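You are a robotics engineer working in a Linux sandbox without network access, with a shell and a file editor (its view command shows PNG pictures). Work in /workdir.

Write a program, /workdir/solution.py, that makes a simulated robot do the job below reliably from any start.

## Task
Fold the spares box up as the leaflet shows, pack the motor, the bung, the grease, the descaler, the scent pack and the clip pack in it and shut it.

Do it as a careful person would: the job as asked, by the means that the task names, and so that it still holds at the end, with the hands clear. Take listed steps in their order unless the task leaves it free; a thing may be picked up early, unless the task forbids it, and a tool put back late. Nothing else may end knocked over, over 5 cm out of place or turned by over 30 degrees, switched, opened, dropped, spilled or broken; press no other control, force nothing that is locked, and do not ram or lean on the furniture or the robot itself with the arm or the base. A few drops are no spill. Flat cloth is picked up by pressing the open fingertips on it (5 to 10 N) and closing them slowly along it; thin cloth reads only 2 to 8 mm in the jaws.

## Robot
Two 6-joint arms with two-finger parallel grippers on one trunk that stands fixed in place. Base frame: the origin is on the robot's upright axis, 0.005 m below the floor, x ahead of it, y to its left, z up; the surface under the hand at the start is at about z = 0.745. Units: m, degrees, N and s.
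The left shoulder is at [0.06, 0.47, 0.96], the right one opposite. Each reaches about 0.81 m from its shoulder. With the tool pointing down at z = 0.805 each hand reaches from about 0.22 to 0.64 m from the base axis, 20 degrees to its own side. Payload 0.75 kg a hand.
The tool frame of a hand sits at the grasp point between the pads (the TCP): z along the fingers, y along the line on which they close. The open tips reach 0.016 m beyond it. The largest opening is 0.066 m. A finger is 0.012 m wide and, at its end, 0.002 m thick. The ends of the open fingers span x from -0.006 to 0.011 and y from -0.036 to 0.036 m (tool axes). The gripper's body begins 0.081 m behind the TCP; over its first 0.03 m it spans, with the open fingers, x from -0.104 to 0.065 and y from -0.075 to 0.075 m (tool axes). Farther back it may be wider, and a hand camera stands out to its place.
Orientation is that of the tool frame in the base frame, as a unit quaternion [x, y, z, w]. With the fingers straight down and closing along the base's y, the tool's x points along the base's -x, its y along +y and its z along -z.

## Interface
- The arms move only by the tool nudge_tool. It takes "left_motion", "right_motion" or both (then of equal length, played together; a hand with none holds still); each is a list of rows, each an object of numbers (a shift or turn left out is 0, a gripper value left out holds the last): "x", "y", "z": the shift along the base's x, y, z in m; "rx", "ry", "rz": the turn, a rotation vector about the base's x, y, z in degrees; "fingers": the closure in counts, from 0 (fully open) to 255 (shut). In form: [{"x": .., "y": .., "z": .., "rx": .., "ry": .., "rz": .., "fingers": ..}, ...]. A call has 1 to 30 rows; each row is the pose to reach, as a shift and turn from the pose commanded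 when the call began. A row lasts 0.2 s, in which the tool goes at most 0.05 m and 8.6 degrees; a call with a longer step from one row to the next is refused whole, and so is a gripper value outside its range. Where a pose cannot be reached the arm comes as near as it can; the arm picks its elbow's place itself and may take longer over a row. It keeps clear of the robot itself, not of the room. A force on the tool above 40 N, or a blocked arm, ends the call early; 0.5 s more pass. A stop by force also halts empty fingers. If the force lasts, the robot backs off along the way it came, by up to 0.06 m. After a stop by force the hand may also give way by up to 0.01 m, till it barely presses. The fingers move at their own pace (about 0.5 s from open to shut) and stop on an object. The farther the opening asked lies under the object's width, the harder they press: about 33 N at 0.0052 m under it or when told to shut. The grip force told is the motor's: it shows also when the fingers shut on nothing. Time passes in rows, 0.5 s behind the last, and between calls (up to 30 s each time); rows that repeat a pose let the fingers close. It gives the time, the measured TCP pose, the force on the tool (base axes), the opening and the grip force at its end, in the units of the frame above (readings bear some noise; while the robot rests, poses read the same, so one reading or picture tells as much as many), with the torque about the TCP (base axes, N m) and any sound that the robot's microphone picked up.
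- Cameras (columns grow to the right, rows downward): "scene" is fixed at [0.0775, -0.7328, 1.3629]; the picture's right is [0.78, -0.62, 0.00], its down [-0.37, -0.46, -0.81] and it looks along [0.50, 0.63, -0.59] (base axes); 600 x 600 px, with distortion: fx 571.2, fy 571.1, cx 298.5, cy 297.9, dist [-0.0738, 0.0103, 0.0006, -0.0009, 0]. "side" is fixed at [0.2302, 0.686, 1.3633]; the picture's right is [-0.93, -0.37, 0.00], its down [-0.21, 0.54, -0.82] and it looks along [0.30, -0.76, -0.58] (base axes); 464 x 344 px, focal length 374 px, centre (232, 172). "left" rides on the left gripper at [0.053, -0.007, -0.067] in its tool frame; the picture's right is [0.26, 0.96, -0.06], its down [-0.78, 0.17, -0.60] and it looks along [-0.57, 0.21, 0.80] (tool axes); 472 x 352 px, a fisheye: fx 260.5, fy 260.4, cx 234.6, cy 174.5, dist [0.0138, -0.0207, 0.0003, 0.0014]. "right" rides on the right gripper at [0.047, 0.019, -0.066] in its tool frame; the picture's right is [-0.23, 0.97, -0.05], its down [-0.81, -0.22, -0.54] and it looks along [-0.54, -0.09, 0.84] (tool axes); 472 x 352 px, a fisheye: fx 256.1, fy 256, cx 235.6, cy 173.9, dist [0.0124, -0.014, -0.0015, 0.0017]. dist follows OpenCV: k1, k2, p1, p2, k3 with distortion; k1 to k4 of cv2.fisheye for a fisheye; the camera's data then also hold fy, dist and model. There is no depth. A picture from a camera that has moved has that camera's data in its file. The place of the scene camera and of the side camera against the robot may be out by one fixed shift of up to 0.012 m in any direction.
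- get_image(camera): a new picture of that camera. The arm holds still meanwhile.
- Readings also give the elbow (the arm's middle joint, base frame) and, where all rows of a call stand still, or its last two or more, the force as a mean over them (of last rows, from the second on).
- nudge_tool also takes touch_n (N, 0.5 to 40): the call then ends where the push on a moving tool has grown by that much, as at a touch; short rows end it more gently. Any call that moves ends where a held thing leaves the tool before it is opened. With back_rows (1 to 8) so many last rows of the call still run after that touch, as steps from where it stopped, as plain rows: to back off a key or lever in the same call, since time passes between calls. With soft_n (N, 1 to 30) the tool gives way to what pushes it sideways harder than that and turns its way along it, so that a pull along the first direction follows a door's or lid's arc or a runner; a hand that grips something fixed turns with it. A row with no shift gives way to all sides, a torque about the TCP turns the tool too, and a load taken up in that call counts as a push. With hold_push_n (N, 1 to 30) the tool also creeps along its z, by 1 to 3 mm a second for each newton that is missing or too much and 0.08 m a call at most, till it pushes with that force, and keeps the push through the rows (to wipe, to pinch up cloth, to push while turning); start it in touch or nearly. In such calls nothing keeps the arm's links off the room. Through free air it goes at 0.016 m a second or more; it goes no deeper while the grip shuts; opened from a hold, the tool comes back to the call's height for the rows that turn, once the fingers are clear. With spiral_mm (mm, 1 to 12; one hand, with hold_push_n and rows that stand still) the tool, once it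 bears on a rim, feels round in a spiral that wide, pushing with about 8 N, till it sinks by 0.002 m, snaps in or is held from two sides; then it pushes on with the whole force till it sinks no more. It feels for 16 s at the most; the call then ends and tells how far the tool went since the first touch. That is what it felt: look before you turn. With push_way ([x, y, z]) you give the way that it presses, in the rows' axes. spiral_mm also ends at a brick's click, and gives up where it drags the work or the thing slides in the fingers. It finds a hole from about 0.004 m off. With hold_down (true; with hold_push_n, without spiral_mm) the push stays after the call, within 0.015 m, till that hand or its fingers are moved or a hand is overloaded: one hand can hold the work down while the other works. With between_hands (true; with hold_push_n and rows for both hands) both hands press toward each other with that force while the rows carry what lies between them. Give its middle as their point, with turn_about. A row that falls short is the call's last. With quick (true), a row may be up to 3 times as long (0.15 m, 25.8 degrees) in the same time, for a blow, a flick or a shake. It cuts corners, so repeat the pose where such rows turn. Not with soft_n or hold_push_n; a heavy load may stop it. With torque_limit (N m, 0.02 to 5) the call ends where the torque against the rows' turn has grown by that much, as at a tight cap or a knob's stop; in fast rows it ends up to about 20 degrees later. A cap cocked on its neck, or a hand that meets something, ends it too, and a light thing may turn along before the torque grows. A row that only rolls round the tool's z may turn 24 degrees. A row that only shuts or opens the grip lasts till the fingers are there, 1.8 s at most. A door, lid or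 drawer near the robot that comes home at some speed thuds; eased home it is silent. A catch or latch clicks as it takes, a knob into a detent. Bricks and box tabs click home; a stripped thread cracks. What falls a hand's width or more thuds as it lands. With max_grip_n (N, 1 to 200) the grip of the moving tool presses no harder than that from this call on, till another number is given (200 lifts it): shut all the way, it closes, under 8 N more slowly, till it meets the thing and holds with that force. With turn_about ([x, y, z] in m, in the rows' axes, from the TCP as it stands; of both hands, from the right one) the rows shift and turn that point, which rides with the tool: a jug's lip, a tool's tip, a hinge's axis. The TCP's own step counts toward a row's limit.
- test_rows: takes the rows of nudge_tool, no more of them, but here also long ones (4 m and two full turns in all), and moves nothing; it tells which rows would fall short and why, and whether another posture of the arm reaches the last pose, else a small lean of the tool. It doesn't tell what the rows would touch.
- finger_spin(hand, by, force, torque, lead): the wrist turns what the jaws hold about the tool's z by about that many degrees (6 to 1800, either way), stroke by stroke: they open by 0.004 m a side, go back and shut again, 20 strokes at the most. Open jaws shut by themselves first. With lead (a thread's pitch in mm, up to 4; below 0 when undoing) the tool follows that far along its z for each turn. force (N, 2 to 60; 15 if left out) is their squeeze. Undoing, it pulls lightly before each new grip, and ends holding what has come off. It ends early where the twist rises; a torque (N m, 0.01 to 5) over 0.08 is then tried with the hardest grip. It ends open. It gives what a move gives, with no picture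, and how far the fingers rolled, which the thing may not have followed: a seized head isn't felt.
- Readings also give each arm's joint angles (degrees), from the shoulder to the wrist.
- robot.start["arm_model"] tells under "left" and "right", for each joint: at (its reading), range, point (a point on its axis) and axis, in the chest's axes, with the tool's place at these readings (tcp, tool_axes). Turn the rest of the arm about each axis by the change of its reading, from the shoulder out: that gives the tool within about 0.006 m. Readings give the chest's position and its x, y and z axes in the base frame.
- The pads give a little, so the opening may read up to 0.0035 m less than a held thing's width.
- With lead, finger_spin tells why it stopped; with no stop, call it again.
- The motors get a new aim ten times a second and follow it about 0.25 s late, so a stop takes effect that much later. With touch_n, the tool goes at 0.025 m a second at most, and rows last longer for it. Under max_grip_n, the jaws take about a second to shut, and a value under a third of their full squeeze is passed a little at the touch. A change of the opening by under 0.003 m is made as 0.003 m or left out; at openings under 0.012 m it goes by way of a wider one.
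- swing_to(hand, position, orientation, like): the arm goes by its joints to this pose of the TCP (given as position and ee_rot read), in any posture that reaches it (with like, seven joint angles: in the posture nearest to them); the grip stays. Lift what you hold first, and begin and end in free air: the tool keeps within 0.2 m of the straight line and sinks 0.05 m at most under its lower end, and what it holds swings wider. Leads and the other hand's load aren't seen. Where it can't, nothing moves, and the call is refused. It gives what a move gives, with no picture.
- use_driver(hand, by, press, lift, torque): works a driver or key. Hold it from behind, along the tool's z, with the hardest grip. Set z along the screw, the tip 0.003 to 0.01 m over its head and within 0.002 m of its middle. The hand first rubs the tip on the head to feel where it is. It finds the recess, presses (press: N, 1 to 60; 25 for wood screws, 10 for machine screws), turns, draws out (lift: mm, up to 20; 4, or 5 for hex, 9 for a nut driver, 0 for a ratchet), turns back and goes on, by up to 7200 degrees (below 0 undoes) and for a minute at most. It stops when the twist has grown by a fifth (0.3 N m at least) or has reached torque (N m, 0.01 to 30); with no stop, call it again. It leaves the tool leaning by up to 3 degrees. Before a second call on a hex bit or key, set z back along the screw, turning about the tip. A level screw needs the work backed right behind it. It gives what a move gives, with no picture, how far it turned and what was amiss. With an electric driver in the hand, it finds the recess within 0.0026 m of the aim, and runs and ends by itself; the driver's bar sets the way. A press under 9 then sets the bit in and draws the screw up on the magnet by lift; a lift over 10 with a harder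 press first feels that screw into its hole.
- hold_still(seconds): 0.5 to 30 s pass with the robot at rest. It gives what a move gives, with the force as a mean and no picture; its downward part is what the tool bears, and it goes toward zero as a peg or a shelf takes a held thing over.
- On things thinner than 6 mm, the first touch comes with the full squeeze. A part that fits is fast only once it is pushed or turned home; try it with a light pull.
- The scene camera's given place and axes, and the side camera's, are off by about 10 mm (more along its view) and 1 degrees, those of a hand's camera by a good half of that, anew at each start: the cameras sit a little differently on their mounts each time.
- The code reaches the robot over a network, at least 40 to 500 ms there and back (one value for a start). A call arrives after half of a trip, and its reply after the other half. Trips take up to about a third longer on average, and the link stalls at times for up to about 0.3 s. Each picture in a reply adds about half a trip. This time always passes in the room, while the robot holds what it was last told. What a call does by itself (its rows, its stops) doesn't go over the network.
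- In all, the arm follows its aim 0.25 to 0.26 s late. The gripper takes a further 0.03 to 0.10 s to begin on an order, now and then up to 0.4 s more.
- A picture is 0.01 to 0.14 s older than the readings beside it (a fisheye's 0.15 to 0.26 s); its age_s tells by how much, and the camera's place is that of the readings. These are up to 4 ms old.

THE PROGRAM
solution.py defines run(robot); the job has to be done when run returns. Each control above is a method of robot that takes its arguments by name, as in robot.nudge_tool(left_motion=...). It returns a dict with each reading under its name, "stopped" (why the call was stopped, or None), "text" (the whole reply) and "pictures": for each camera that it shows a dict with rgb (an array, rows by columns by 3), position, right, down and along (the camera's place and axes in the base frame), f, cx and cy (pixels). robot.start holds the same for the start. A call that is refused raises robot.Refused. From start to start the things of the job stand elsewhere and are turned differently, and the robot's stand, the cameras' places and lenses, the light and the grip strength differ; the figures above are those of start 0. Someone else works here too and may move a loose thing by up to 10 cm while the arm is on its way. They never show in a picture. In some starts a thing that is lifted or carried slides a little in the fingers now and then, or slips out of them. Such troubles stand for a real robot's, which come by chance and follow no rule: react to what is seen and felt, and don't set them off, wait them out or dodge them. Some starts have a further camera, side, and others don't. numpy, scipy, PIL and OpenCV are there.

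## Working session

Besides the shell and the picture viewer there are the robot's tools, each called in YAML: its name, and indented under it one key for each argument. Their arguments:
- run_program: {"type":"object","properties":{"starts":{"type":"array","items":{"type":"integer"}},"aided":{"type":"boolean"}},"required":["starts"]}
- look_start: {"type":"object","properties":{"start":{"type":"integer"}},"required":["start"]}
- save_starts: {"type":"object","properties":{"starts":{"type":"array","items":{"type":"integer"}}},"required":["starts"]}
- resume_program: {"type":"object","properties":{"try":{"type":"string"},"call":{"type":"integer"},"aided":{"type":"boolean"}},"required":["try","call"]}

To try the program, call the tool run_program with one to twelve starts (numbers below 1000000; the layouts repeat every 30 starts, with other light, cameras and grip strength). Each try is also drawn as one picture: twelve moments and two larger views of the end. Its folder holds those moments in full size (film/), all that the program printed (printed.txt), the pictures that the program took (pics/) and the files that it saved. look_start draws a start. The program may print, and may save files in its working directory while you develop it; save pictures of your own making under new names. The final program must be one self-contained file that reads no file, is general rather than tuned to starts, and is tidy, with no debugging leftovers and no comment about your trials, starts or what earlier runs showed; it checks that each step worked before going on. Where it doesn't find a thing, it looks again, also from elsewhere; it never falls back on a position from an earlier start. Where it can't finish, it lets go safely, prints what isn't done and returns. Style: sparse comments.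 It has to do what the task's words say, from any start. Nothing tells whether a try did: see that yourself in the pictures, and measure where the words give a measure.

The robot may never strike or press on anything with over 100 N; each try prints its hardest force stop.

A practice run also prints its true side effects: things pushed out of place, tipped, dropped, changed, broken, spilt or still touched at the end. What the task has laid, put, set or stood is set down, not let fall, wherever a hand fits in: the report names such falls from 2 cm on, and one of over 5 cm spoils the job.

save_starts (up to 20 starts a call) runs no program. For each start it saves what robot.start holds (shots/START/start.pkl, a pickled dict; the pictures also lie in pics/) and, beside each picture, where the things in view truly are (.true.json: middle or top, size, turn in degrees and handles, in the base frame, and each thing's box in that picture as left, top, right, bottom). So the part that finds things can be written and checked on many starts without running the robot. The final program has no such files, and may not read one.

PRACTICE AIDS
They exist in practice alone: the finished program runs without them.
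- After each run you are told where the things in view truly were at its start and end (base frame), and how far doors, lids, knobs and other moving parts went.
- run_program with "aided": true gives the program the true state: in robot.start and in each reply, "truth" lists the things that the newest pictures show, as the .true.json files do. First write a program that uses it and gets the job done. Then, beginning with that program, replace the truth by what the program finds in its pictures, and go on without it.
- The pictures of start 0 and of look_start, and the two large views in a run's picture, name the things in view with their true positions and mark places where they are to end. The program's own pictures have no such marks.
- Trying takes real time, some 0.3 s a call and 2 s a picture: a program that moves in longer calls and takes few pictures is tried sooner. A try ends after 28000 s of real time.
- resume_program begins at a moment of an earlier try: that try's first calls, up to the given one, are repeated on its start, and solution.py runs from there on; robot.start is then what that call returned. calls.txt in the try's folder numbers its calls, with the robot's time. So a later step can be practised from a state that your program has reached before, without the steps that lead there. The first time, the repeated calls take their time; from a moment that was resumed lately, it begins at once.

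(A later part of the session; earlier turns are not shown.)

```bash
cd /workdir && cat src/m_walls.py
```

```text
FRONT = ["front", "rim", "inner"]
LID = ["back", "lid", "flap", ("wing", 1), ("wing", -1)]
SIDES = [("side", 1), ("side", -1)]
FRONT_EARS = [("front ear", 1), ("front ear", -1)]
# front wall, rim, inner wall (degrees), tilt of the hand, opening (mm)
ROLL_KEYS = [(90, 0, 0, 28, 60), (90, 20, 10, 25, 60), (90, 48, 12, 22, 60), (90, 72, 18, 18, 56),
             (90, 72, 40, 8, 47), (90, 75, 60, 0, 38), (90, 85, 65, 0, 29)]
# rim, inner wall (degrees), lean of the hand, squeeze (mm)
SQUEEZE_KEYS = [(92, 56, 14, 1), (92, 68, 14, 2), (84, 82, 9, 3), (75, 97, 4, 4), (72, 108, 0, 5), (80, 100, 5, 4)]


def with_ears(s):
    return [("side", s), ("front ear", s), ("back ear", s)]


def on_inner_wall(front, rim, inner):
    """The spot of the inner wall that the finger pushes, in the frame of the front wall's crease."""
    return (rot(EZ, front) @ [51, 0, 0] + rot(EZ, front + rim) @ [6.6, 0, 0]
            + rot(EZ, front + rim + inner) @ [36, -HALF_CARD - 2 * (rim + inner < 100), 0]) * MM


class Builder(Shifter):
    """Folds the walls up and locks the front one."""

    def lift_side(self, s):
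        arm, ear, spots = self.fore, ("front ear", s), [(0, 20), (0, 0), (0, 45), (0, 68)]
        if self.scene.angles[ear] < 8:
            self.pry(self.braced(arm, lambda avoid: self.plan_pry(arm, ear, [-s * 115], 33, avoid), spots, 24), 4)
            self.inspect(arm, ear)
        else:
            self.wedge(self.braced(arm, lambda avoid: self.plan_wedge(arm, ear, 55, avoid), spots, 24))
            self.inspect(arm, ("side", s), ear)

    def plan_draw(self, arm, side, angle, avoid):
        """An upright finger draws a side wall up by its edge."""
        rest, H, radius = self.scene.angles[side], self.scene.crease(side), 38 * MM
        angles = np.r_[rest, rest, np.linspace(rest, angle, 7)]
        tips = [rot(EZ, bend) @ [51.4 * MM if bend < 90 else radius, -2 * MM, 0] - EY * 13.4 * MM * (bend < 90) for bend in angles]
        tips = np.maximum(tips, [-1, 5 * MM, 0]) - EX * MAX_OPENING / 2
        tips[:2] += np.array([(9, 25, 0), (9, 0, 0)]) * MM
        stroke = self.plan_jaws(arm, H @ frame(rot(EZ, 90), tips), [side[1] * 40, side[1] * 55], [MAX_OPENING] * len(angles),
                                [{side: a} for a in angles], ["table", "bottom", *with_ears(side[1])], avoid, name=side,
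                                angles=angles, radius=radius,
                                normals=(H[:3, :3] @ turned(2, np.radians(np.maximum(angles, 65))))[..., 1])
        if stroke:
            stroke.tip[1] = np.sign(stroke.poses[0, :3, 1] @ H[:3, 0]) * MAX_OPENING / 2
        return stroke

    def draw_side(self, side):
        arm = self.fore
        stroke = self.braced(arm, lambda avoid: self.plan_draw(arm, side, 115, avoid), [(0, 25), (0, 45), (0, 68)], 22)
        self.begin(stroke, exact=True)
        self.sweep(stroke)
        self.inspect(arm, side)

    def plan_crimp(self, arm, name, angle):
        """One fingertip pins the card to the table, and the other finger draws a side wall or a wing over toward it."""
        parent, rest, length = PANELS[name][0], self.scene.angles[name], extent(name, [name])[1][0]
        foot = max(7 * MM - length, length * np.cos(np.radians(rest)) + 8 * MM - MAX_OPENING)
        angle = min(angle, 131 - np.degrees(np.arcsin(0.8 * foot / length)))
        keys = [(1, rest, 90, 0.06), (1, rest, 90, 0), (0.5, rest, 90, 0), (0, rest, 90, 0),
                (0, max(rest, 80), 94, 0), (0, 95, 105, 0), (0, 110, 117, 0), (0, 122, 125, 0), (0, angle, 125, 0)]
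        frames, openings, states = [], [], []
        for raised, bend, hand, height in keys:
            across, pin = -rot(EZ, hand)[:, 1], np.array([foot, height + 2.5 * MM, 0])
            way = -rot(EZ, max(hand, bend))[:, 1]
            span = (rot(EZ, bend) @ [length, -HALF_CARD * MM, 0] - pin) @ way / (across @ way)
            openings.append(MAX_OPENING if hand == 90 else min(span, MAX_OPENING))
            states.append({name: bend, **{n: raised * self.scene.angles[n] for n in ("back", "lid") if parent == "lid"}})
            frames.append(self.scene.crease(name, states[-1]) @ frame(rot(EZ, hand), pin + across * openings[-1] / 2))
        spots = -name[1] * np.array([225, 205] if parent == "lid" else [50, 35, 20, 0, -25])
        return self.plan_jaws(arm, np.array(frames), spots, openings, states, ("table", parent, name), None)

    def crimp(self, name, angle):
        stroke = self.single_handed(lambda arm: self.plan_crimp(arm, name, angle))
        arm, poses, openings = stroke.arm, stroke.poses, stroke.openings
        self.follow(arm, poses[1:4], np.outer([0, -0.5, -2], EZ), rest=0)
        self.lean(arm, -17 * EZ, 0.5)
        self.follow(arm, poses[4:8], -17 * EZ, step=0.004, turn=3, opening=openings[4:8], rest=0)
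        press = -EZ * np.clip(44 - np.linalg.norm(arm.force), 6, 17)
        self.follow(arm, poses[8:], press, step=0.002, opening=openings[8:], rest=15)
        self.bends[name] = stroke.states[-1][name]
        self.scene.angles.update({**stroke.states[-1], name: sprung_back(self.bends[name])})
        outward = shift(self.scene.crease(name)[:3, 0] * 7 * MM)
        self.follow(arm, outward @ [*poses[7:2:-1], shift(0.06 * EZ) @ poses[3]], np.outer([0.75, 0.7, 0.6, 0.35, 0, 0], press),
                    opening=[*openings[7:2:-1], MAX_OPENING])
        self.inspect(arm, *stroke.states[-1])

    def drag_box(self):
        """Take the box by its near side wall and draw it to the working place."""
        side, motion = ("side", self.near), self.place @ inv(self.scene.box)
        spots = [(40, 0, -self.near * y) for y in (30, 0, -30)]
        stroke = self.single_handed(lambda arm: self.plan_pinch(arm, side, with_ears(self.near), spots, 0.04, motion=motion))
        self.pinch(stroke)
        self.follow(stroke.arm, [motion @ stroke.poses[1]], step=0.006, turn=2, rest=3)
        self.scene.box = stroke.arm.tool() @ inv(stroke.poses[1]) @ self.scene.box
        self.scene.box = flat(*self.scene.box[:2, 3], self.place[2, 3], heading(self.scene.box))
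        self.let_go(stroke.arm)
        self.inspect(stroke.arm)

    def plan_ear(self, arm, ear, angle, avoid):
        """One finger turns an ear in, while the other backs the side wall from outside."""
        H, start = self.scene.crease(ear), self.scene.angles[ear]
        angles, up = np.r_[start, start, np.linspace(start, angle, 7)], np.sign(H[2, 2]) * EZ
        turns, states = turned(2, np.radians(angles)), [{ear: a} for a in angles]
        best = None
        for lean, finger in ((a, f) for a in np.radians(range(20, 46, 5)) for f in (-1, 1)):
            way = -np.sin(lean) * EX - np.cos(lean) * up
            R = aim(way, finger * np.cross(EY, way))
            corners, edges = finger_edges(finger, 0)
            corners, edges = (corners - TIP) @ R.T, edges @ R.T
            outline = np.vstack([corners, corners + edges * 25 * MM / (edges @ up)[:, None]])
            back = (turns[:, :, 1] @ outline.T).max(1) + HALF_CARD * MM
            back[:2] += 9 * MM
            places = turns[:, :, 0] * 42 * MM - turns[:, :, 1] * back[:, None] + up * 116 * MM
            places[0] += up * 0.04
            openings = places[:, 1] + np.interp(angles, [115, 135], [9, HALF_CARD]) * MM
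            poses = H @ placed(R, TIP, places - np.outer(openings / 2, EY))
            i, score = self.choose(arm, poses[None], -3 * (np.array([lean]) - 0.6) ** 2, openings, states, with_ears(ear[1]), 0,
                                   avoid, best.score if best else -np.inf)
            if i is not None:
                best = Stroke(arm, poses, openings[0], score, name=ear, states=states, angles=angles, openings=openings,
                              normals=turns[:, :, 1] @ H[:3, :3].T)
        return best

    def braced_for_ear(self, ear, planner):
        arm, end = (self.fore, 1) if ear in FRONT_EARS else (self.aft, -1)
        return self.braced(arm, lambda avoid: planner(arm, avoid), [(0, end * y) for y in (30, 50, 10, 68)], 16)

    def turn_ear(self, ear):
        """A fingertip pushes an ear in, low down so as not to tip the side wall."""
        spots = [(48, np.sign(extent(ear, [ear])[1][2]) * x) for x in (108, 118)]
        stroke = self.braced_for_ear(ear, lambda arm, avoid: self.plan_sweep(arm, ear, [ear], spots, 106, avoid))
        self.begin(stroke)
        self.sweep(stroke)
        self.inspect(stroke.arm, ear, ("side", ear[1]))

    def crease_ear(self, ear, angle):
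        stroke = self.braced_for_ear(ear, lambda arm, avoid: self.plan_ear(arm, ear, angle, avoid))
        arm, poses, openings = stroke.arm, stroke.poses, stroke.openings
        self.begin(stroke, exact=True)
        self.follow(arm, poses[1:], stroke.normals[1:] * 0.5, step=0.005, opening=openings[1:], rest=8)
        self.bends[ear], self.scene.angles[ear] = angle, sprung_back(angle)
        last = max(2, int(np.searchsorted(stroke.angles, sprung_back(angle))) - 1)
        back = [*range(len(poses) - 2, last - 1, -1)]
        self.follow(arm, [*poses[back], shift(EZ * 0.04) @ poses[last]], step=0.007, opening=openings[back + [last]])
        self.inspect(arm, ear, ("side", ear[1]))

    def tip_and_sweep(self, holder, pivot, tilt, name, panels, spots, angle):
        """The holding hand tips the box about a crease, so that the other can get under a flat wall and lift it."""
        arm, T, H = self.other(holder), holder.tool(), self.scene.crease(pivot)
        lying = self.scene.angles[name] < tilt
        self.scene.angles[name] = max(self.scene.angles[name], 1.2 * tilt)
        stroke = needed(self.plan_sweep(arm, name, panels, spots, angle, self.beside(arm)))
        if lying:
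            self.follow(holder, [hinge(H[:3, 3], H[:3, 2], -tilt) @ T], step=0.005, turn=2)
        self.begin(stroke)
        self.follow(arm, stroke.poses[1:3])
        self.follow(holder, [T], -4 * EZ, step=0.005, turn=2)
        self.sweep(stroke, 3)
        self.inspect(arm, name)

    def hold_side(self, side, angle):
        """The hand at the lid's end holds the box by a side wall, at that angle."""
        arm = self.aft
        if arm.holds != side:
            self.withdraw(self.fore)
            self.let_go(arm)
            spots = [(40, 0, -side[1] * y) for y in (0, 20, 35)]
            self.grasp = needed(self.plan_pinch(arm, side, with_ears(side[1]), spots, 0.04, needed(self.plan_roll(46)).balls))
            self.approach(self.grasp)
            self.pinch(self.grasp)
        H = self.scene.crease(side)
        self.follow(arm, [hinge(H[:3, 3], H[:3, 2], angle - 90) @ self.grasp.poses[2]], -4 * EZ, step=0.003)
        self.scene.angles[side] = min(angle, 89)

    def raise_front(self):
        self.hold_side(("side", self.near), 88)
        panels, radius = (FRONT, 90) if self.scene.angles["rim"] + self.scene.angles["inner"] < 20 else (FRONT[:2], 42)
        self.tip_and_sweep(self.aft, ("side", -self.near), 7.5, "front", panels, [(radius, -self.near * x) for x in (50, 15, -20)], 91)

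    def astride(self, tip, tilt, opening, way):
        """The hand over the front wall with its inner fingertip at a point in the frame of that wall's crease."""
        along, across = rot(EZ, -90 - tilt)[:, 0], rot(EZ, 180 - tilt)[:, 0]
        place = tip - across * opening / 2 - along * 16 * MM + EZ * self.near * 10 * MM
        return self.scene.crease("front") @ frame(aim(along, way * EZ), place)

    def plan_roll(self, start, avoid=None):
        """The inner finger draws the wall up, or the outer one if the wall is already hooked over."""
        rolled = [self.scene.angles[name] for name in FRONT[1:]]
        hooked = sum(rolled) > 70
        tilt = np.interp(sum(rolled), [0, 69, 70, 110, 150], [28, 21, 32, 16, 5])
        share = np.interp(sum(rolled), [0, 70], [0.23, 0.75])
        keys = [(front, *rolled, tilt + share * (90 - front), 60 + 6 * hooked) for front in (start - 12, start, (start + 90) / 2, 90)]
        keys += [key for key in ROLL_KEYS[1:-3] if key[1] + key[2] > sum(rolled) and not hooked] + ROLL_KEYS[-3:]
        openings, tips = np.array([key[4] for key in keys]) * MM, [on_inner_wall(*key[:3]) for key in keys]
        if hooked:
            tips[:4] = [rot(EZ, key[0]) @ [42, -HALF_CARD, 0] * MM - rot(EZ, -key[3])[:, 0] * MAX_OPENING for key in keys[:4]]
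        paths = np.array([[self.astride(tip, key[3], key[4] * MM, way) for tip, key in zip(tips, keys)] for way in (-1, 1)])
        states = [dict(zip(FRONT, (max(key[0], start), *key[1:3]))) for key in keys]
        forces = [rot(EZ, front + min(rim + inner, 85) * (opening < 66))[:, 1] * (front > start) * (3.4 if rim > 10 else 1.8)
                  for front, rim, inner, _, opening in keys]
        i, score = self.choose(self.fore, paths, np.zeros(2), openings, states, FRONT + FRONT_EARS, 0, avoid)
        return i is not None and Stroke(self.fore, paths[i], openings[0], score, openings=openings, way=2 * i - 1,
                                        forces=forces @ self.scene.crease("front")[:3, :3].T)

    def roll_front(self):
        """Roll the front wall over the ears and squeeze it, so that its tabs come to their slots."""
        arm = self.fore
        self.let_go(self.aft)
        self.scene.angles.update({side: min(self.scene.angles[side], 84) for side in SIDES})
        self.inspect(arm, *SIDES, "front")
        side = min(SIDES, key=self.scene.angles.get)
        self.hold_side(side, 91)
        stroke = needed(self.plan_roll(min(self.scene.angles["front"], 60), self.beside(arm)))
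        self.begin(stroke)
        self.follow(arm, stroke.poses[1:-2], stroke.forces[1:-2], step=0.005, opening=stroke.openings[1:-2])
        self.hold_side(side, 88)
        self.follow(arm, stroke.poses[-2:], stroke.forces[-2:], step=0.004, opening=stroke.openings[-2:])
        poses, openings = [], []
        for rim, inner, lean, squeeze in SQUEEZE_KEYS:
            tip = on_inner_wall(90, rim, inner)
            span = (tip - np.array([HALF_CARD, 51, 0]) * MM) @ rot(EZ, 180 + lean)[:, 0]
            poses.append(self.astride(tip, -lean, span, stroke.way))
            openings.append(span - squeeze * MM)
        for pose, opening in zip(poses + poses[4:5], openings + [0.03]):
            self.follow(arm, [pose], -3 * EZ * (opening != 0.03), step=0.002, turn=2, opening=opening, rest=3)
        self.follow(arm, [shift(EZ * 0.05) @ poses[4]])
        self.scene.angles.update(front=90, rim=80, inner=100)
        self.scene.angles.update(dict.fromkeys(FRONT_EARS + SIDES, 89))
        self.inspect(arm, *FRONT)

    def plan_rim_press(self, arm):
        """The flank of the shut fingers lies across the front wall's rim."""
        box, spots = self.scene.box, np.array([(0, -74, 53.6), (-20 * self.near, -74, 53.6)]) * MM
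        R = self.reachable(arm, apply(box, spots[0]))
        R, spots = pairs(R[(abs(R[:, 2, 2] + 0.5) < 0.1) & (abs(R[:, 2, 0]) < 0.1) & (R[:, :, 2] @ box[:3, 1] > 0.6)], spots)
        down = placed(R, (np.array([3, 0, -2]) - 9 * np.sign(R[:, 2, 1:2]) * EY) * MM, apply(box, spots))
        paths = np.stack([shift(EZ * 0.015) @ down, down], 1)
        i, score = self.choose(arm, paths, R[:, :, 2] @ box[:3, 1] - 1, 0, None, PANELS, 0, self.beside(arm))
        return i is not None and Stroke(arm, paths[i], 0, score)

    def lock_front(self, force):
        arm, way = self.fore, 0.15 * self.scene.box[:3, 1] - EZ
        self.hold_side(self.aft.holds if self.aft.holds in SIDES else ("side", self.near), 88)
        stroke = needed(self.plan_rim_press(arm))
        self.follow(self.aft, [self.aft.tool()], -8 * EZ)
        self.begin(stroke, exact=True)
        self.follow(arm, stroke.poses[1:], step=0.005)
        for peak in np.linspace(21, force, 4):
            self.lean(arm, 10 * way, 0.3)
            self.lean(arm, peak * way, 0.3)
            if self.clicks >= 2:
                break
        self.follow(arm, [arm.tool(), stroke.poses[0]])
        if self.clicks >= 2:
            self.scene.angles.update(rim=90, inner=90)
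        self.inspect(arm, *FRONT)

    def raise_back(self):
        arm = self.fore
        if arm.holds != "front":
            self.let_go(arm)
            self.withdraw(self.aft)
            stroke = needed(self.plan_pinch(arm, "front", FRONT + FRONT_EARS, [(33, 3.3, 0), (48, 3.3, 0)], 0.035))
            self.approach(stroke, exact=True)
            self.pinch(stroke, 6 * MM, 12 * MM)
        self.tip_and_sweep(arm, "front", 6, "back", LID, [(225, 0)], 100)
```

```bash
cd /workdir && cat src/n_lid.py src/z_job.py; cat dev/aid.py dev/trace.py dev/x.py dev/build.sh dev/tr.py dev/tdata.py dev/trs.py dev/ed.py dev/off.py dev/vw.py
```

```text
WINGS = [("wing", 1), ("wing", -1)]
# back wall, lid (degrees), the finger's place along the lid (mm), the hand's elevation, which finger it is
LOWERING_KEYS = [(10, 0, 172, 32, -1), (0.7, 0, 150, 32, -1), (0.7, 0, 138, 32, -1), (25, 0, 130, 30, -1),
                 (55, 5, 130, 25, -1), (90, 14, 130, 4, -1), (90, 14, 68, 4, -1), (90, 14, 64, 14, -1), (90, 14, 124, 25, 1),
                 (90, 16, 50, 42, 1), (90, 40, 50, 44, 1), (90, 66, 52, 0, 1), (90, 73, 53, 0, 1), (90, 81, 54, 0, 1)]


class Closer(Builder):
    """Bends the lid's wings and flap and shuts the lid."""

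    def plan_turn(self, arm, name, spots, angle):
        """The jaws take a flap of the raised lid at a spot (radius, place along the crease) and turn it."""
        start, back = self.scene.angles[name], self.scene.angles["back"]
        grips, at = pairs(leaning(85), np.insert(np.array(spots, float) * MM, 1, 0, 1))
        best = None
        for short, sink in ((s, k) for s in (0, 10, 20, 30) for k in (0, 0.5, 0.9)):
            states = [{name: start + t * (angle - short - start), "back": back * (1 - sink * t * t)}
                      for t in (0, *np.linspace(0, 1, 7))]
            turns = np.array([self.scene.crease(name, s) @ frame(rot(EZ, s[name])) for s in states])
            paths = turns @ placed(grips, TIP, at)[:, None]
            paths[:, 0] = paths[:, 0] @ shift(-0.04 * EZ)
            merit = -0.5 * grips[:, 2, 2] ** 2 - 3 * np.linalg.norm(at - at[0], axis=1) - short / 25 - sink / 10
            i, score = self.choose(arm, paths, merit, [0.036] * 2 + [3 * MM] * 6, states, [name], 0, self.beside(arm),
                                   best.score if best else -np.inf)
            if i is not None:
                best = Stroke(arm, paths[i], 0.036, score, name=name, states=states)
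        return best

    def turn_panel(self, name, angle):
        arm, spots = self.aft, (0, 20, -20) if name == "flap" else [-name[1] * y for y in (250, 230, 205)]
        self.withdraw(self.fore)
        stroke = needed(self.plan_turn(arm, name, [(28, spot) for spot in spots], angle))
        angles = np.array([state[name] for state in stroke.states])
        self.approach(stroke)
        self.pinch(stroke)
        self.follow(arm, stroke.poses[2:], turn=5, rest=6)
        last = int(np.argmin(abs(angles - sprung_back(angles[-1] - 8))))
        self.scene.angles.update(stroke.states[last])
        self.follow(arm, stroke.poses[-2:last - 1:-1])
        self.fingers(arm, 0.02)
        arm.holds = None
        self.follow(arm, [shift(EZ * 0.03) @ stroke.poses[last] @ shift(-0.04 * EZ)])
        self.inspect(arm, name, "back")

    def plan_raise(self, arm):
        """The jaws take a wing and lift the lid by it."""
        best = None
        for name, angle in ((wing, a) for a in (85, 75, 65, 55) for wing in WINGS):
            states = [{}] + [{"back": a} for a in np.linspace(self.scene.angles["back"], angle, 7)]
            grips, at = pairs(leaning(85), [np.array([28, 0, -name[1] * y]) * MM for y in (225, 205, 190)])
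            turns = np.array([self.scene.crease(name, s) for s in states]) @ frame(rot(EZ, self.scene.angles[name]))
            paths = turns @ placed(grips, TIP, at)[:, None]
            paths[:, 0] = shift(0.035 * EZ) @ paths[:, 0]
            i, score = self.choose(arm, paths, (angle - 85) / 25 - 0.5 * grips[:, 2, 2] ** 2, [0.024] * 2 + [3 * MM] * 6,
                                   states, [name], 0, self.beside(arm), best.score if best else -np.inf)
            if i is not None:
                best = Stroke(arm, paths[i], 0.024, score, name=name)
        return best

    def lift_lid(self):
        """Bend the lid up once, so that it stays off the table and a finger can get under it."""
        arm = self.aft
        self.withdraw(self.fore)
        stroke = needed(self.plan_raise(arm))
        self.approach(stroke)
        self.pinch(stroke)
        self.follow(arm, stroke.poses[2:], step=0.015, rest=15)
        self.follow(arm, stroke.poses[-2:1:-1], step=0.015)
        self.scene.angles["back"] = 10
        self.let_go(arm)
        self.inspect(arm, "lid", "back")

    def plan_lowering(self, arm):
        """The lower finger lifts the lid, the upper one takes over, and the lower one ends behind the back wall."""
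        states = [{}] * 3 + [{"back": key[0], "lid": key[1]} for key in LOWERING_KEYS[3:]]
        H, frames = self.scene.crease("back"), []
        for raised, lid, radius, hand, finger in LOWERING_KEYS:
            tip = (rot(EZ, raised) @ [51, 0, 0] + rot(EZ, raised + lid) @ [radius, -2, 0]) * MM
            R = rot(EZ, hand or np.degrees(np.arcsin((2.5 * MM - tip[0]) / MAX_OPENING)))
            frames.append(H @ frame(R, tip - finger * R[:, 1] * MAX_OPENING / 2))
        return self.plan_jaws(arm, np.array(frames), [0], [MAX_OPENING] * len(frames), states, LID + ["table"], self.beside(arm))

    def plan_tuck(self, arm):
        """The shut fingertips push the lid's flap in behind the front wall."""
        rest = self.scene.angles["flap"]
        keys = [(66, rest, 22), (66, rest, 2), (66, (rest + 108) / 2, 2), (66, 108, 2), (72, 108, 2), (78, 106, 2)]
        states = [{"back": 90, "lid": lid, "flap": flap} for lid, flap, _ in keys]
        places = [apply(self.scene.crease("flap", s), rot(EZ, flap) @ [24, -off, 0] * MM) for s, (_, flap, off) in zip(states, keys)]
        frames = frame(self.scene.crease("back")[:3, :3] @ rot(EZ, 142), np.array(places))
        return self.plan_jaws(arm, frames, [0], [0] * len(keys), states, LID + FRONT, self.beside(arm))

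    def press_lid(self, R):
        arm, ahead = self.fore, self.scene.box[:3, 1]
        T = placed(R, TIP, apply(self.scene.box, [0, -0.055, 0.053]))
        self.follow(arm, [shift(EZ * 0.045 - ahead * 0.05) @ T, shift(EZ * 0.045) @ T], rest=0)
        self.follow(arm, [T], -3 * EZ, step=0.005)
        self.reach(arm, T, -EZ, 9)
        self.follow(arm, [shift(EZ * 0.06 - ahead * 0.05) @ T])

    def shut_lid(self):
        fore, aft, ahead = self.fore, self.aft, self.scene.box[:3, 1]
        self.withdraw(fore)
        low = needed(self.plan_lowering(aft))
        self.approach(low)
        tuck = needed(self.plan_tuck(fore))
        backstop = placed(tuck.poses[0, :3, :3], tuck.tip, apply(self.scene.box, [0, -0.086, 0.035]))
        self.travel(fore, shift(-ahead * 0.03) @ backstop, 0, near=tuck.route[0])
        self.follow(fore, [backstop])
        self.follow(aft, low.poses[1:6], step=0.012)
        self.follow(aft, low.poses[6:10], step=0.008)
        self.follow(aft, low.poses[10:12], -2 * EZ - ahead, step=0.005)
        self.reach(aft, low.poses[11], -EZ, 6)
        self.follow(fore, [shift(-ahead * 0.035) @ backstop, shift(-ahead * 0.02) @ tuck.poses[0]], rest=0)
        self.follow(fore, tuck.poses[:4], np.outer([0, 0, 1.5, 1.5], ahead), step=0.005)
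        self.reach(fore, tuck.poses[3], ahead, 7)
        self.together({aft: (low.poses[11:], -5 * EZ - 2.5 * ahead), fore: (tuck.poses[3:], fore.push)}, 5)
        self.reach(aft, low.poses[-1], -EZ, 12)
        self.follow(fore, [shift(EZ * 0.01 - ahead * 0.03) @ tuck.poses[-1]])
        self.press_lid(tuck.poses[0, :3, :3])
        self.follow(aft, [aft.tool() @ shift(-0.07 * EZ)])
        self.scene.angles.update(back=88, lid=90, flap=89)
        self.park(aft)
        self.inspect(fore, "lid", "back", "flap")
class Job(Closer):
    """Takes, again and again, the first step that the cameras show to be undone."""

    def __init__(self, robot):
        super().__init__(robot)
        self.place = self.carried = None
        self.bends = {}

    def overbend(self, name, first, wanted):
        """How far to bend a crease: further each time that it has sprung back short of the wanted angle."""
        more = np.clip((wanted - self.scene.angles[name]) / 0.55, 3, 10)
        return np.clip(self.bends.get(name, 0) + more, first, 172)

    def wall_steps(self):
        angles, sides = self.scene.angles, (-self.near, self.near)
        if max(angles["side", s] for s in sides) < 12:
            for thing in self.scene.things:
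                if self.off_work(thing.pose[:3, 3]) < WORK_ROOM:
                    yield "making room", self.set_aside, thing
            if misplacement(self.scene.box, self.first_place) > (2 if self.aft.holds else 1):
                yield "placing the blank", self.push_blank
        for s in sides:
            if angles["side", s] < 14:
                yield "lifting the sides", self.lift_side, s
        for s in sides[::-1]:
            if angles["side", s] < 42:
                yield "drawing the sides up", self.draw_side, ("side", s)
            if angles["side", s] < (82 if s == self.near else 79) and angles["front ear", s] < 40:
                yield "creasing the sides", self.crimp, ("side", s), 156
        for ear in [(end, s) for end in ("front ear", "back ear") for s in sides]:
            if angles[ear] < 42:
                yield "turning the ears in", self.turn_ear, ear
            if angles[ear] < 75:
                yield "creasing the ears", self.crease_ear, ear, self.overbend(ear, 154 if ear in FRONT_EARS else 164, 88)
        if angles["front"] < 30:
            yield "raising the front wall", self.raise_front
        elif angles["front"] < 80 or angles["rim"] + angles["inner"] < 165:
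            yield "rolling the front wall over", self.roll_front
        yield "locking the front wall", self.lock_front, 26

    def steps(self):
        scene, angles = self.scene, self.scene.angles
        if self.place is None:
            yield "finding the box", self.start
        if angles["side", self.near] > 70 and angles["lid"] < 20 and misplacement(scene.box, self.place) > (2.5 if self.aft.holds else 1.6):
            yield "drawing the box into place", self.drag_box
        if self.clicks < 2:
            yield from self.wall_steps()
        if angles["lid"] < 20:
            for ear in ("back ear", -self.near), ("back ear", self.near):
                if angles[ear] < 83 and self.bends.get(ear, 0) < 172:
                    yield "creasing the ears", self.crease_ear, ear, self.overbend(ear, 164, 88)
        if angles["back"] < 20 and min(angles[wing] for wing in WINGS) < 42:
            yield "raising the back wall", self.raise_back
        for thing in sorted(scene.things, key=lambda t: list(KINDS).index(t.name)):
            if not thing.packed:
                yield "packing the " + thing.name, self.pack, thing
        if len(scene.things) < len(KINDS):
            yield "finding the things", self.search
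        for wing in WINGS[::-self.near]:
            if angles[wing] < 42:
                yield "turning the wings up", self.turn_panel, wing, 125
        if angles["flap"] < 55:
            yield "turning the flap up", self.turn_panel, "flap", 135
        for wing in WINGS[::-self.near]:
            if angles[wing] < 88 and angles["lid"] < 20:
                yield "creasing the wings", self.crimp, wing, self.overbend(wing, 165, 93)
        if angles["back"] + 0.75 * angles["lid"] < 4:
            yield "lifting the lid", self.lift_lid
        if angles["back"] + angles["lid"] < 172:
            yield "shutting the lid", self.shut_lid

    def start(self):
        self.survey([Picture(data) for data in self.robot.start["pictures"].values()])
        self.choose_place()

    def recover(self):
        if self.carried:
            self.end_carry()
        for arm in self.arms.values():
            self.let_go(arm)

    def work(self):
        tries = Counter()
        while step := next(self.steps(), None):
            self.doing, action, *arguments = step
            tries[self.doing] += 1
            if tries[self.doing] > 8:
                raise Trouble("it did not work after several tries")
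            try:
                self.act(action, arguments)
            except Trouble as trouble:
                print("%s: %s" % (self.doing, trouble))
                self.recover()

    def act(self, action, arguments):
        action(*arguments)
def _true_track(job, pictures, names):
    fresh = job.robot.fresh
    if 'spares box' in fresh:
        B = job.G @ true_pose(job); job.scene.box = flat(*B[:2, 3], job.scene.box[2, 3], heading(B))
    for k, name in NAMES.items():
        if k in fresh: job.scene.angles[name] = fresh[k]['now']
Tracker.track = _true_track
NAMES = {'front wall': 'front', 'wall top': 'rim', 'inner wall': 'inner', 'back wall': 'back', 'lid': 'lid', 'lid flap': 'flap'}
for _w, _s in (('left', -1), ('right', 1)):
    NAMES.update({_w + ' side': ('side', _s), _w + ' front ear': ('front ear', _s), _w + ' back ear': ('back ear', _s), _w + ' lid wing': ('wing', _s)})
def brief(n): return n if isinstance(n, str) else {'side': 'S', 'front ear': 'FE', 'back ear': 'BE', 'wing': 'W'}[n[0]] + '+-'[n[1] < 0]
NOTES = []; SHOWN = {}; STOP = []
_look = Rig.look
def _recorded_look(job, arm):
    seen = {}
    if job.robot.truth and {'inspect', 'confirm'} & {f.name for f in _tb.extract_stack()}:
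        for c in {'scene', 'side'} & set(job.cameras):
            job.robot.get_image(camera=c); seen.update(job.robot.fresh)
    p = _look(job, arm)
    job.robot.fresh = {**seen, **job.robot.fresh}
    n = job.robot.base + job.robot.n
    _register()
    _pk.dump(dict(picture=p, truth=job.robot.fresh, all=dict(job.robot.truth), scene=job.scene, arms=job.arms, G=getattr(job, 'G', None),
                  stack=[f.name for f in _tb.extract_stack()][-6:-1], names=getattr(job, 'inspecting', None)), open('look_%04d.pkl' % n, 'wb'))
    return p
Rig.look = _recorded_look
_inspect = Tracker.inspect
def _traced_inspect(job, arm, *names):
    job.inspecting = names; return _inspect(job, arm, *names)
Tracker.inspect = _traced_inspect
_begin = Folder.begin
def _traced_begin(job, s, exact=False):
    NOTES.append('%s%.1f' % (s.arm.hand[0].upper(), s.score)); _begin(job, s, exact)
Folder.begin = _traced_begin
def true_pose(job):
    b = job.robot.truth['spares box']; return flat(*b['centre'], b['yaw'])
class Halt(Exception): pass
def _traced_act(job, action, args):
    n = job.robot.base + job.robot.n
    checkpoint(job, n, True)
    if action.__name__ in STOP or _time.time() > DEADLINE[0]: print('halt at', n); raise Halt
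    NOTES.clear()
    tag = '#%d %s %s' % (n, action.__name__, ' '.join('%.0f' % a if isinstance(a, (int, float)) else brief(getattr(a, 'name', a)) for a in args))
    try:
        action(*args)
    finally:
        tr = job.robot.truth; out = []
        if tr and not hasattr(job, 'G') and job.place is not None: job.G = job.scene.box @ inv(true_pose(job))
        for k, name in NAMES.items():
            a, t = job.scene.angles[name], tr[k]['now'] if k in tr else job.scene.angles[name]
            if max(abs(a - SHOWN.get(name, (0, 0))[0]), abs(t - SHOWN.get(name, (0, 0))[1])) > 2.5:
                SHOWN[name] = a, t; out.append('%s=%.0f' % (brief(name), a) + ('(%.0f)' % t if abs(a - t) > 1.5 else ''))
        if job.scene.box is not None:
            B = job.scene.box; out.insert(0, '[%.0f %.0f %.0f]' % (*B[:2, 3] / MM, heading(B)))
            if hasattr(job, 'G') and 'spares box' in tr:
                D = inv(job.G @ true_pose(job)) @ B
                if np.linalg.norm(D[:2, 3]) > 2 * MM or abs(heading(D)) > 1.3: out.insert(1, 'ERR[%.0f %.0f %.0f]' % (*D[:2, 3] / MM, heading(D)))
        print(tag, *NOTES, *out)
Job.act = _traced_act
DEADLINE = [1e18]
def go(robot, ck=None, stop=(), minutes=45, prepare=lambda job: None):
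    STOP[:] = stop; DEADLINE[0] = _time.time() + minutes * 60
    if isinstance(ck, list):
        ck = min(ck, key=lambda c: sum(abs(a.q - joints_of(robot.start, h)).sum() for h, a in restore(Job, robot, c).arms.items()))
    job = restore(Job, robot, ck) if ck else Job(robot)
    job.cameras = getattr(job, 'cameras', list(robot.start['pictures']) if not ck else ['scene'])
    prepare(job)
    try: job.work()
    except Halt: pass
    finally: print('end call', robot.base + robot.n, 'sim', job.reply['time_s'])
    return job
WATCH = []
_send = Rig.send
def _watched_send(job, aims, openings=None, **o):
    _send(job, aims, openings, **o)
    st = [f.name for f in _tb.extract_stack()]
    if WATCH and any(w in st for w in WATCH) and 'travel' not in st and 'settle' not in st:
        job.robot.get_image(camera='scene'); out = []
        for k, name in NAMES.items():
            if k in job.robot.fresh and abs(job.robot.fresh[k]['now'] - SEEN.get(name, 0)) > 1:
                SEEN[name] = job.robot.fresh[k]['now']; out.append('%s=%.0f' % (brief(name), SEEN[name]))
        arm = next(iter(aims)); D = inv(job.scene.box) @ job.G @ true_pose(job)
        print('   ', job.robot.base + job.robot.n, arm.hand[0], st[-2], 'o%.0f g%.0f' % (arm.opening / MM, job.reply[arm.hand + '_gripper_force']), '[%.0f %.0f %.0f]' % (*D[:2, 3] / MM, heading(D)), *out)
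SEEN = {}
Rig.send = _watched_send
def experiment(robot):
    def prep(job): WATCH[:]=['shut_lid']
    go(robot, ck='063_start16/ck_572.pkl', minutes=20, prepare=prep)
#!/bin/bash
cd /workdir
for f in src/[a-z]_*.py; do cat $f; printf '\n\n'; done > solution.py
if [ -n "$1" ]; then cat dev/harness.py "$@" >> solution.py; else python3 - <<'P'
s=open('/workdir/solution.py').read().rstrip()+'\n'; open('/workdir/solution.py','w').write(s)
P
fi
python3 -m py_compile solution.py
exec(open('/workdir/dev/tdata.py').read())
import time, multiprocessing as mp
cv2.setNumThreads(1)
def one(l):
    job=job_of(l); t=time.time(); sc=job.scene
    box,angles,doubt,fit=job.track([l['picture']],tuple(l['names']))
    D=inv(l['box'])@box
    return dict(run=l['run'],n=l['n'],kind=l['kind'],names=l['names'],e=np.r_[D[:2,3]/MM,heading(D)],doubt=doubt,fit=fit,t=time.time()-t,box=box,angles=angles,true=l['angles'],sure=l['sure'],prior=dict(sc.angles))
if __name__=='__main__':
    D=dataset(RUNS)[::int(sys.argv[1])]
    with mp.Pool(2) as pool: R=pool.map(one,D)
    _pk.dump(R,open('/workdir/tmp/tr.pkl','wb'))
    exec(open('/workdir/dev/trs.py').read())
exec(open('/workdir/dev/off.py').read())
def dataset(runs):
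    out=[]
    for run in runs:
        L=[l for l in looks(run) if l['G'] is not None]
        for i,l in enumerate(L):
            kind='inspect' if 'inspect' in l['stack'] else 'confirm' if 'confirm' in l['stack'] else None
            if not kind or 'spares box' not in l['truth']: continue
            b=l['truth']['spares box']; B=l['G']@flat(*b['centre'],b['yaw'])
            if abs(B[2,3]-l['scene'].box[2,3])>0.0015: continue
            l['box']=flat(*B[:2,3],l['scene'].box[2,3],heading(B)); l['kind']=kind
            l['angles']={**l['scene'].angles}; l['sure']=set()
            for k,n in NAMES.items():
                if k in l['truth']: l['angles'][n]=l['truth'][k]['now']; l['sure'].add(n)
            if kind=='confirm': l['names']=()
            for t in l['scene'].things: t.packed=bool(getattr(t,'cell',None)) or t.packed
            out.append(l)
    return out
def job_of(l):
    job=Job.__new__(Job); job.arms=l['arms']; job.scene=l['scene']; return job
RUNS=['054_start5','054_start14','055_start21','055_start7','057_start7','060_start0','060_start2','061_start11','062_start11','062_start16','063_start16','065_start16']
for kind in ('inspect','confirm'):
    S=[r for r in R if r['kind']==kind]; E=np.array([r['e'] for r in S])
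    print(kind,len(S),'t%.1f'%np.mean([r['t'] for r in S]),'pose 50/90/max',*np.percentile(abs(E),[50,90,100],axis=0),'fit',(100*np.percentile([r['fit'] for r in S],[0,5,50])).round())
G={}
for r in R:
    for n in r['names']:
        if n in r['sure']: G.setdefault(brief(n).strip('+-'),[]).append(r['angles'][n]-r['true'][n])
print(*['%s n%d b%.1f %s;'%(k,len(v),np.median(v),np.percentile(np.abs(v),[50,90,100])) for k,v in G.items()])
for r in R:
    bad=['%s%s %.0f>%.0f(%.0f)d%.1f'%('*'*(n in r['names']),brief(n),r['prior'][n],r['angles'][n],r['true'][n],r['doubt'][3+FOLDS.index(n)]) for n in r['sure'] if abs(r['angles'][n]-r['true'][n])>(5 if n in r['names'] else 9) and n not in ('rim','inner')]
    if bad or np.linalg.norm(r['e']*[1,1,2])>(4.5 if r['kind']=='inspect' else 8) or r['fit']<0.6: print(r['run'][:3]+r['run'][9:].rjust(3,'_'),r['n'],r['kind'][0],r['e'],'f%.2f'%r['fit'],*bad)
def sub(path, a, b, n=1):
    path='/workdir/'+path; s=open(path).read(); assert a in s, (path, a); open(path,'w').write(s.replace(a,b) if n==0 else s.replace(a,b,n))
def cut(path, a, b, new=''):
    path='/workdir/'+path; s=open(path).read(); i=s.index(a); j=s.index(b,i+1) if b else len(s); open(path,'w').write(s[:i]+new+s[j:]); return s[i:j]
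exec(open('/workdir/dev/util.py').read())
for _f in ('harness','trace','why'): exec(open(f'/workdir/dev/{_f}.py').read())
np.set_printoptions(precision=1,suppress=True,linewidth=200)
class Fake: start=start(21); n=0
def load(ck): return restore(Job, Fake, ck)
def looks(run,first=0,last=99999):
    _register()
    return [dict(_pk.load(open(f,'rb')),n=int(f[-8:-4]),run=run) for f in sorted(glob.glob(f'/workdir/runs/{run}/look_*.pkl')) if first<=int(f[-8:-4])<=last]
def wire(im,p,box,angles,colour=(255,255,0),k=1):
    F=panel_frames(angles)
    for name,(_,_,_,o) in PANELS.items():
        rim=np.linspace(o,np.roll(o,-1,0),6,endpoint=False,axis=1).reshape(-1,2)
        uv=(p.project(apply(box@F[name],np.insert(rim,2,0,1)))+.5)*k-.5
        cv2.polylines(im,[np.round(uv*16).astype(np.int32)],True,colour,1,cv2.LINE_AA,4)
    return im
exec(open('/workdir/dev/off.py').read())
ims=[]
for a in sys.argv[1:]:
    run,ns=a.split(':')
    for n in ns.split(','):
      for l in looks(run,int(n.split('-')[0]),int(n.split('-')[-1])):
        im=l['picture'].rgb.copy(); cv2.putText(im,'%d %s %s'%(l['n'],l['stack'][-1],l['stack'][-1]=='view' and [brief(x) for x in l['names'] or []]),(4,14),0,.5,(255,255,0),1); ims.append(cv2.resize(im,(400,300),interpolation=cv2.INTER_AREA))
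save('a',tile(ims,4))
```

```bash
cd /workdir && cat dev/harness.py dev/util.py dev/dry.py; ls runs | tail -30 | tr '\n' ' '; du -sh runs; df -h . | tail -1
```

```text
import pickle as _pk, time as _time, traceback as _tb


class Logged:
    def __init__(self, robot):
        self._r = robot; self.start = robot.start; self.Refused = robot.Refused
        self.log = [('start', {}, self._strip(robot.start))]; self.truth = {}; self.n = 0
        self._note(robot.start)

    def _strip(self, r):
        r = dict(r); r['pictures'] = {c: {k: v for k, v in p.items() if k != 'rgb'} for c, p in r.get('pictures', {}).items()}
        return r

    def _note(self, r):
        if r.get('pictures'):
            self.fresh = {t['name'].replace('spares box ', ''): t for t in r.get('truth') or []}
            self.truth.update(self.fresh)

    def __getattr__(self, name):
        f = getattr(self._r, name)
        def g(**kw):
            self.n += 1
            try:
                r = f(**kw)
            except self.Refused as e:
                self.log.append((name, kw, {'refused': str(e)})); print('REFUSED', self.n, name, e); raise
            self.log.append((name, kw, self._strip(r))); self._note(r)
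            return r
        return g


def run(robot):
    r = Logged(robot); t = _time.time()
    np.set_printoptions(precision=1, suppress=True, linewidth=200)
    try:
        experiment(r)
    except Exception:
        print(''.join(l for l in _tb.format_exc().splitlines(True)[7:] if '^^' not in l and '~~' not in l))
    finally:
        _pk.dump(r.log, open('log.pkl', 'wb'))
        print('real time', round(_time.time() - t))


import sys as _sys, types as _types


def _register():
    m = _sys.modules.setdefault('devstate', _types.ModuleType('devstate'))
    for k, v in list(globals().items()):
        if isinstance(v, type) and v.__module__ in (__name__, 'devstate'):
            v.__module__ = 'devstate'; setattr(m, k, v)


def checkpoint(job, name, quiet=False):
    _register()
    robot = job.robot
    _pk.dump(({k: v for k, v in job.__dict__.items() if k not in ('robot', 'reply')}, robot.base + robot.n), open(f'ck_{name}.pkl', 'wb'))
    if not quiet: print('CHECKPOINT', name, 'call', robot.base + robot.n)


def restore(cls, robot, path):
    _register()
    job = cls.__new__(cls)
    state, robot.base = _pk.load(open('/workdir/runs/' + path, 'rb'))
    job.__dict__.update(state); job.robot = robot; job.reply = robot.start
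    return job


Logged.base = 0


def truth_line(job, cams=('scene',), tag=''):
    seen = {}
    for c in cams:
        job.robot.get_image(camera=c); seen.update(job.robot.fresh)
    b = seen.get('spares box')
    B = job.scene.box
    short = lambda k: ''.join(w[0].upper() if i < len(k.split()) - 1 else w for i, w in enumerate(k.split()))
    print(tag, '#%d' % (job.robot.base + job.robot.n), 'box', b and ((np.array(b['centre']) - B[:3, 3]) * 1000, round(b['yaw'] - np.degrees(np.arctan2(B[1, 0], B[0, 0]))), b['tilt']).__repr__().replace('array', '').replace(' ', ''),
          ' '.join('%s=%.0f' % (short(k), t['now']) for k, t in sorted(seen.items()) if 'now' in t and abs(t['now']) > 0.5 and not (abs(t['now'] - 90) < 2.1 and 'lid' not in k and 'back wall' not in k and getattr(job, 'terse', 0))))
    return seen


def sync_truth(job, seen, offset=(-0.4, 5.6, 1.4)):
    """Aided only: set the scene from the truth."""
    b = seen.get('spares box')
    if b:
        job.scene.box = frame(rot(EZ, b['yaw'] - 0.7), np.array(b['centre']) - np.array(offset) * MM)
    names = {'front wall': 'front', 'wall top': 'rim', 'inner wall': 'inner', 'back wall': 'back', 'lid': 'lid', 'lid flap': 'flap'}
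    for w, s in (('left', -1), ('right', 1)):
        names.update({w + ' side': ('side', s), w + ' front ear': ('front ear', s), w + ' back ear': ('back ear', s), w + ' lid wing': ('wing', s)})
    for k, t in seen.items():
        if k in names: job.scene.angles[names[k]] = t['now']
import sys,json,glob,pickle,os
sys.path.insert(0,'/workdir/src')
for _f in sorted(glob.glob('/workdir/src/[a-z]_*.py')):
    exec(compile(open(_f).read(),_f,'exec'))
np.set_printoptions(precision=3,suppress=True,linewidth=200)
def truth(i):
    d={}
    for f in glob.glob(f'/workdir/shots/{i}/pics/*.true.json'):
        for t in json.load(open(f))['things']:
            t.pop('box',None); d[t['name']]=t
    return d
def start(i): return pickle.load(open(f'/workdir/shots/{i}/start.pkl','rb'))
def true_box(d):
    b=d['spares box']
    return frame(rot(EZ,b['yaw']),b['centre'])
def loadpic(path):
    d=json.load(open(path[:-4]+'.json')); d['rgb']=cv2.imread(path)[...,::-1]
    return Picture(d)
def tile(ims,n):
    ims=list(ims)
    while len(ims)%n: ims.append(ims[0]*0)
    return np.vstack([np.hstack(ims[i:i+n]) for i in range(0,len(ims),n)])
def save(name,rgb): cv2.imwrite('/workdir/tmp/'+name+'.png',np.ascontiguousarray(rgb[...,::-1]) if rgb.ndim==3 else rgb)
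"""Kinematic dry run: python3 dev/dry.py LAYOUT[:x,y,yaw] ... ; env V=1 verbose, UNTIL=label, FROM=..."""
exec(open('/workdir/dev/util.py').read())
import time, traceback
np.set_printoptions(precision=1,suppress=True,linewidth=200)
V=int(os.environ.get('V',0)); UNTIL=os.environ.get('UNTIL'); notes=[]; clock=[0]
def send(self, aims, openings=None, **o):
    clock[0]+=0.8+0.2*max(len(a.bridged(q,None)) for a,q in aims.items())
    for arm, qs in aims.items():
        m=posture_margin(*solve_arm(arm.hand,chain(arm.hand,np.array(qs))[0],np.array(qs)))
        if m[-1]<-0.1: notes.append('posture%s%.1f'%(arm.hand[0],m.min()))
        arm.told = qs[-1]; arm.q = qs[-1] + arm.lag(qs[-1], arm.way)
        if openings and arm in openings:
            arm.asked = np.ravel(openings[arm])[-1]; arm.opening=arm.asked or (0.035 if o.get('max_grip_n')==10 else 0.0084 if arm.holds=='front' else 0.0023 if arm.holds else 0)
        c,r=arm_balls(arm,np.array(qs),arm.opening); oth=self.other(arm)
        g=ball_gaps(c,r,*arm_balls(oth,oth.q,oth.opening)).min()
        if g<0.008 and len(aims)==1: notes.append('arms%d'%(g*1000))
Rig.send=send; STIFFNESS=STIFFNESS*1e3
Rig.look=lambda s,a:None; Arm.learn_lag=lambda s,m:None
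def check_thing(self,arm,thing): self.view(arm,thing.pose[:3,3]+EZ*THING_LEVEL,0.2,lambda s:-8*s[:,2]); return True
Finder.check_thing=check_thing; Finder.still_there=lambda *a:True
Tracker.track=lambda *a:True; Tracker.confirm=lambda *a:None; Surveyor.develop=lambda s,p:p
_begin=Folder.begin
def begin(self,s,exact=False):
    R = self.scene.box[:3, :3].T @ s.poses[-1][:3, :3]; z = R[:, 2]; az, tilt = np.degrees(np.arctan2(z[1], z[0])), np.degrees(np.arccos(-z[2])); r = pointing(az, tilt, 0).T @ R
    notes.append('%s%.1f'%(s.arm.hand[0].upper(),s.score)+(' (%.0f,%.0f,%.0f)'%(az,tilt,np.degrees(np.arctan2(r[1,0],r[0,0]))) if V else '')); _begin(self,s,exact)
Folder.begin=begin
class Done(Exception): pass
def act(self,action,args):
    if self.doing==UNTIL: raise Done
    if action==self.lock_front: self.clicks=2
    t=time.time(); notes.clear(); tag=action.__name__+','.join(str(getattr(a,'name',a))[:16] for a in args[:1]).replace("'",'').replace(' ','')
    try: action(*args)
    except Trouble as e:
        print('\n  FAIL',tag,e,[f.name for f in traceback.extract_tb(e.__traceback__)][1:],notes)
        globals()['failed']=self,action,args; raise Done
    if action==self.push_blank:
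        self.scene.box=between(self.before,self.scene.box,rng.normal(1,0.1))@flat(*rng.normal(0,0.003,2),0,rng.normal(0,1)); tag='push>%.0f'%misplacement(self.scene.box,self.place)
    self.before=self.scene.box
    if V or any(not n[0].isupper() or float(n[1:])<-1.5 for n in notes) or 'drag' in tag: print(tag,*notes,*(['%.1fs'%(time.time()-t)] if V else []),end='\n' if V else '; ',flush=True)
Job.act=act
def setup(spec):
    i=int(spec.split(':')[0]); d=truth(i)
    class Fake: start=start(i)
    job=Job(Fake); sc=job.scene; sc.box=true_box(d); sc.table=sc.box[2,3]-0.0016
    g=TABLE_GRID; P=g.points(sc.table); green=np.zeros(g.shape,bool)
    for p in Fake.start['pictures'].values():
        p=Picture(p); t=sample(p.rgb,p.project(P)).astype(int); green|=(t[...,1]*2>1.1*(t[...,0]+t[...,2])+3)&(t[...,1]>1.03*t[...,0])&(apply(inv(p.pose),P)[...,2]>0.1)
    green=patches(grown(grown(green,-2),2),2000); sc.inland=rectangle_depth(g.xy[green],g.xy)
    F=flat(max(0.62,apply(sc.box,OUTLINE[0])[:,0].max()+0.03,*[d[k]['centre'][0]+0.06 for k in KINDS if abs(d[k]['centre'][1])<0.25]),0,sc.table,0)
    sc.blocks={'leaflet':(F@frame(rot(EY,18)),[-0.004,-0.22,0],[0.35,0.22,0.3])}
    sc.things=[Thing(k,flat(*d[k]['centre'][:2],sc.table,d[k]['yaw']),np.array(KINDS[k][0])*MM,KINDS[k][1]) for k in KINDS]
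    if ':' in spec:
        x,y,yaw=map(float,spec.split(':')[1].split(',')); sc.box=flat(x*MM,y*MM,sc.box[2,3],yaw); sc.inland+=1
    job.choose_place(); job.before=sc.box
    if ':' in spec:
        job.place=job.first_place=sc.box
        for t,(x,y) in zip(sc.things,[(.4,-.4),(.5,-.4),(.45,-.5),(.4,.52),(.5,.52),(.6,.45)]): t.pose[:2,3]=x,y; t.pose[:3,:3]=np.eye(3)
    return job
rng=np.random.default_rng(0)
if __name__=='__main__':
  for spec in sys.argv[1:]:
    job=setup(spec); t=time.time(); clock[0]=0
    print('==',spec,'x%.0f/%.0f'%(job.first_place[0,3]/MM,job.place[0,3]/MM),'miss %.0f'%misplacement(job.scene.box,job.place),end=': ')
    try: job.work()
    except Done: pass
    print('| %.0f s cpu, %.0f s sim'%(time.time()-t,clock[0]))
046_start21 047_start21 048_start21 049_start21 050_start21 051_start21 052_start21 053_start1 053_start16 053_start2 053_start25 053_start5 053_start7 054_start14 054_start5 055_start21 055_start7 056_start21 057_start7 058_start21 059_start7 060_start0 060_start2 061_start11 061_start16 062_start11 062_start16 063_start16 064_start16 065_start16 2.4G	runs
/dev/vda        252G  4.0G   78G   5% /
```

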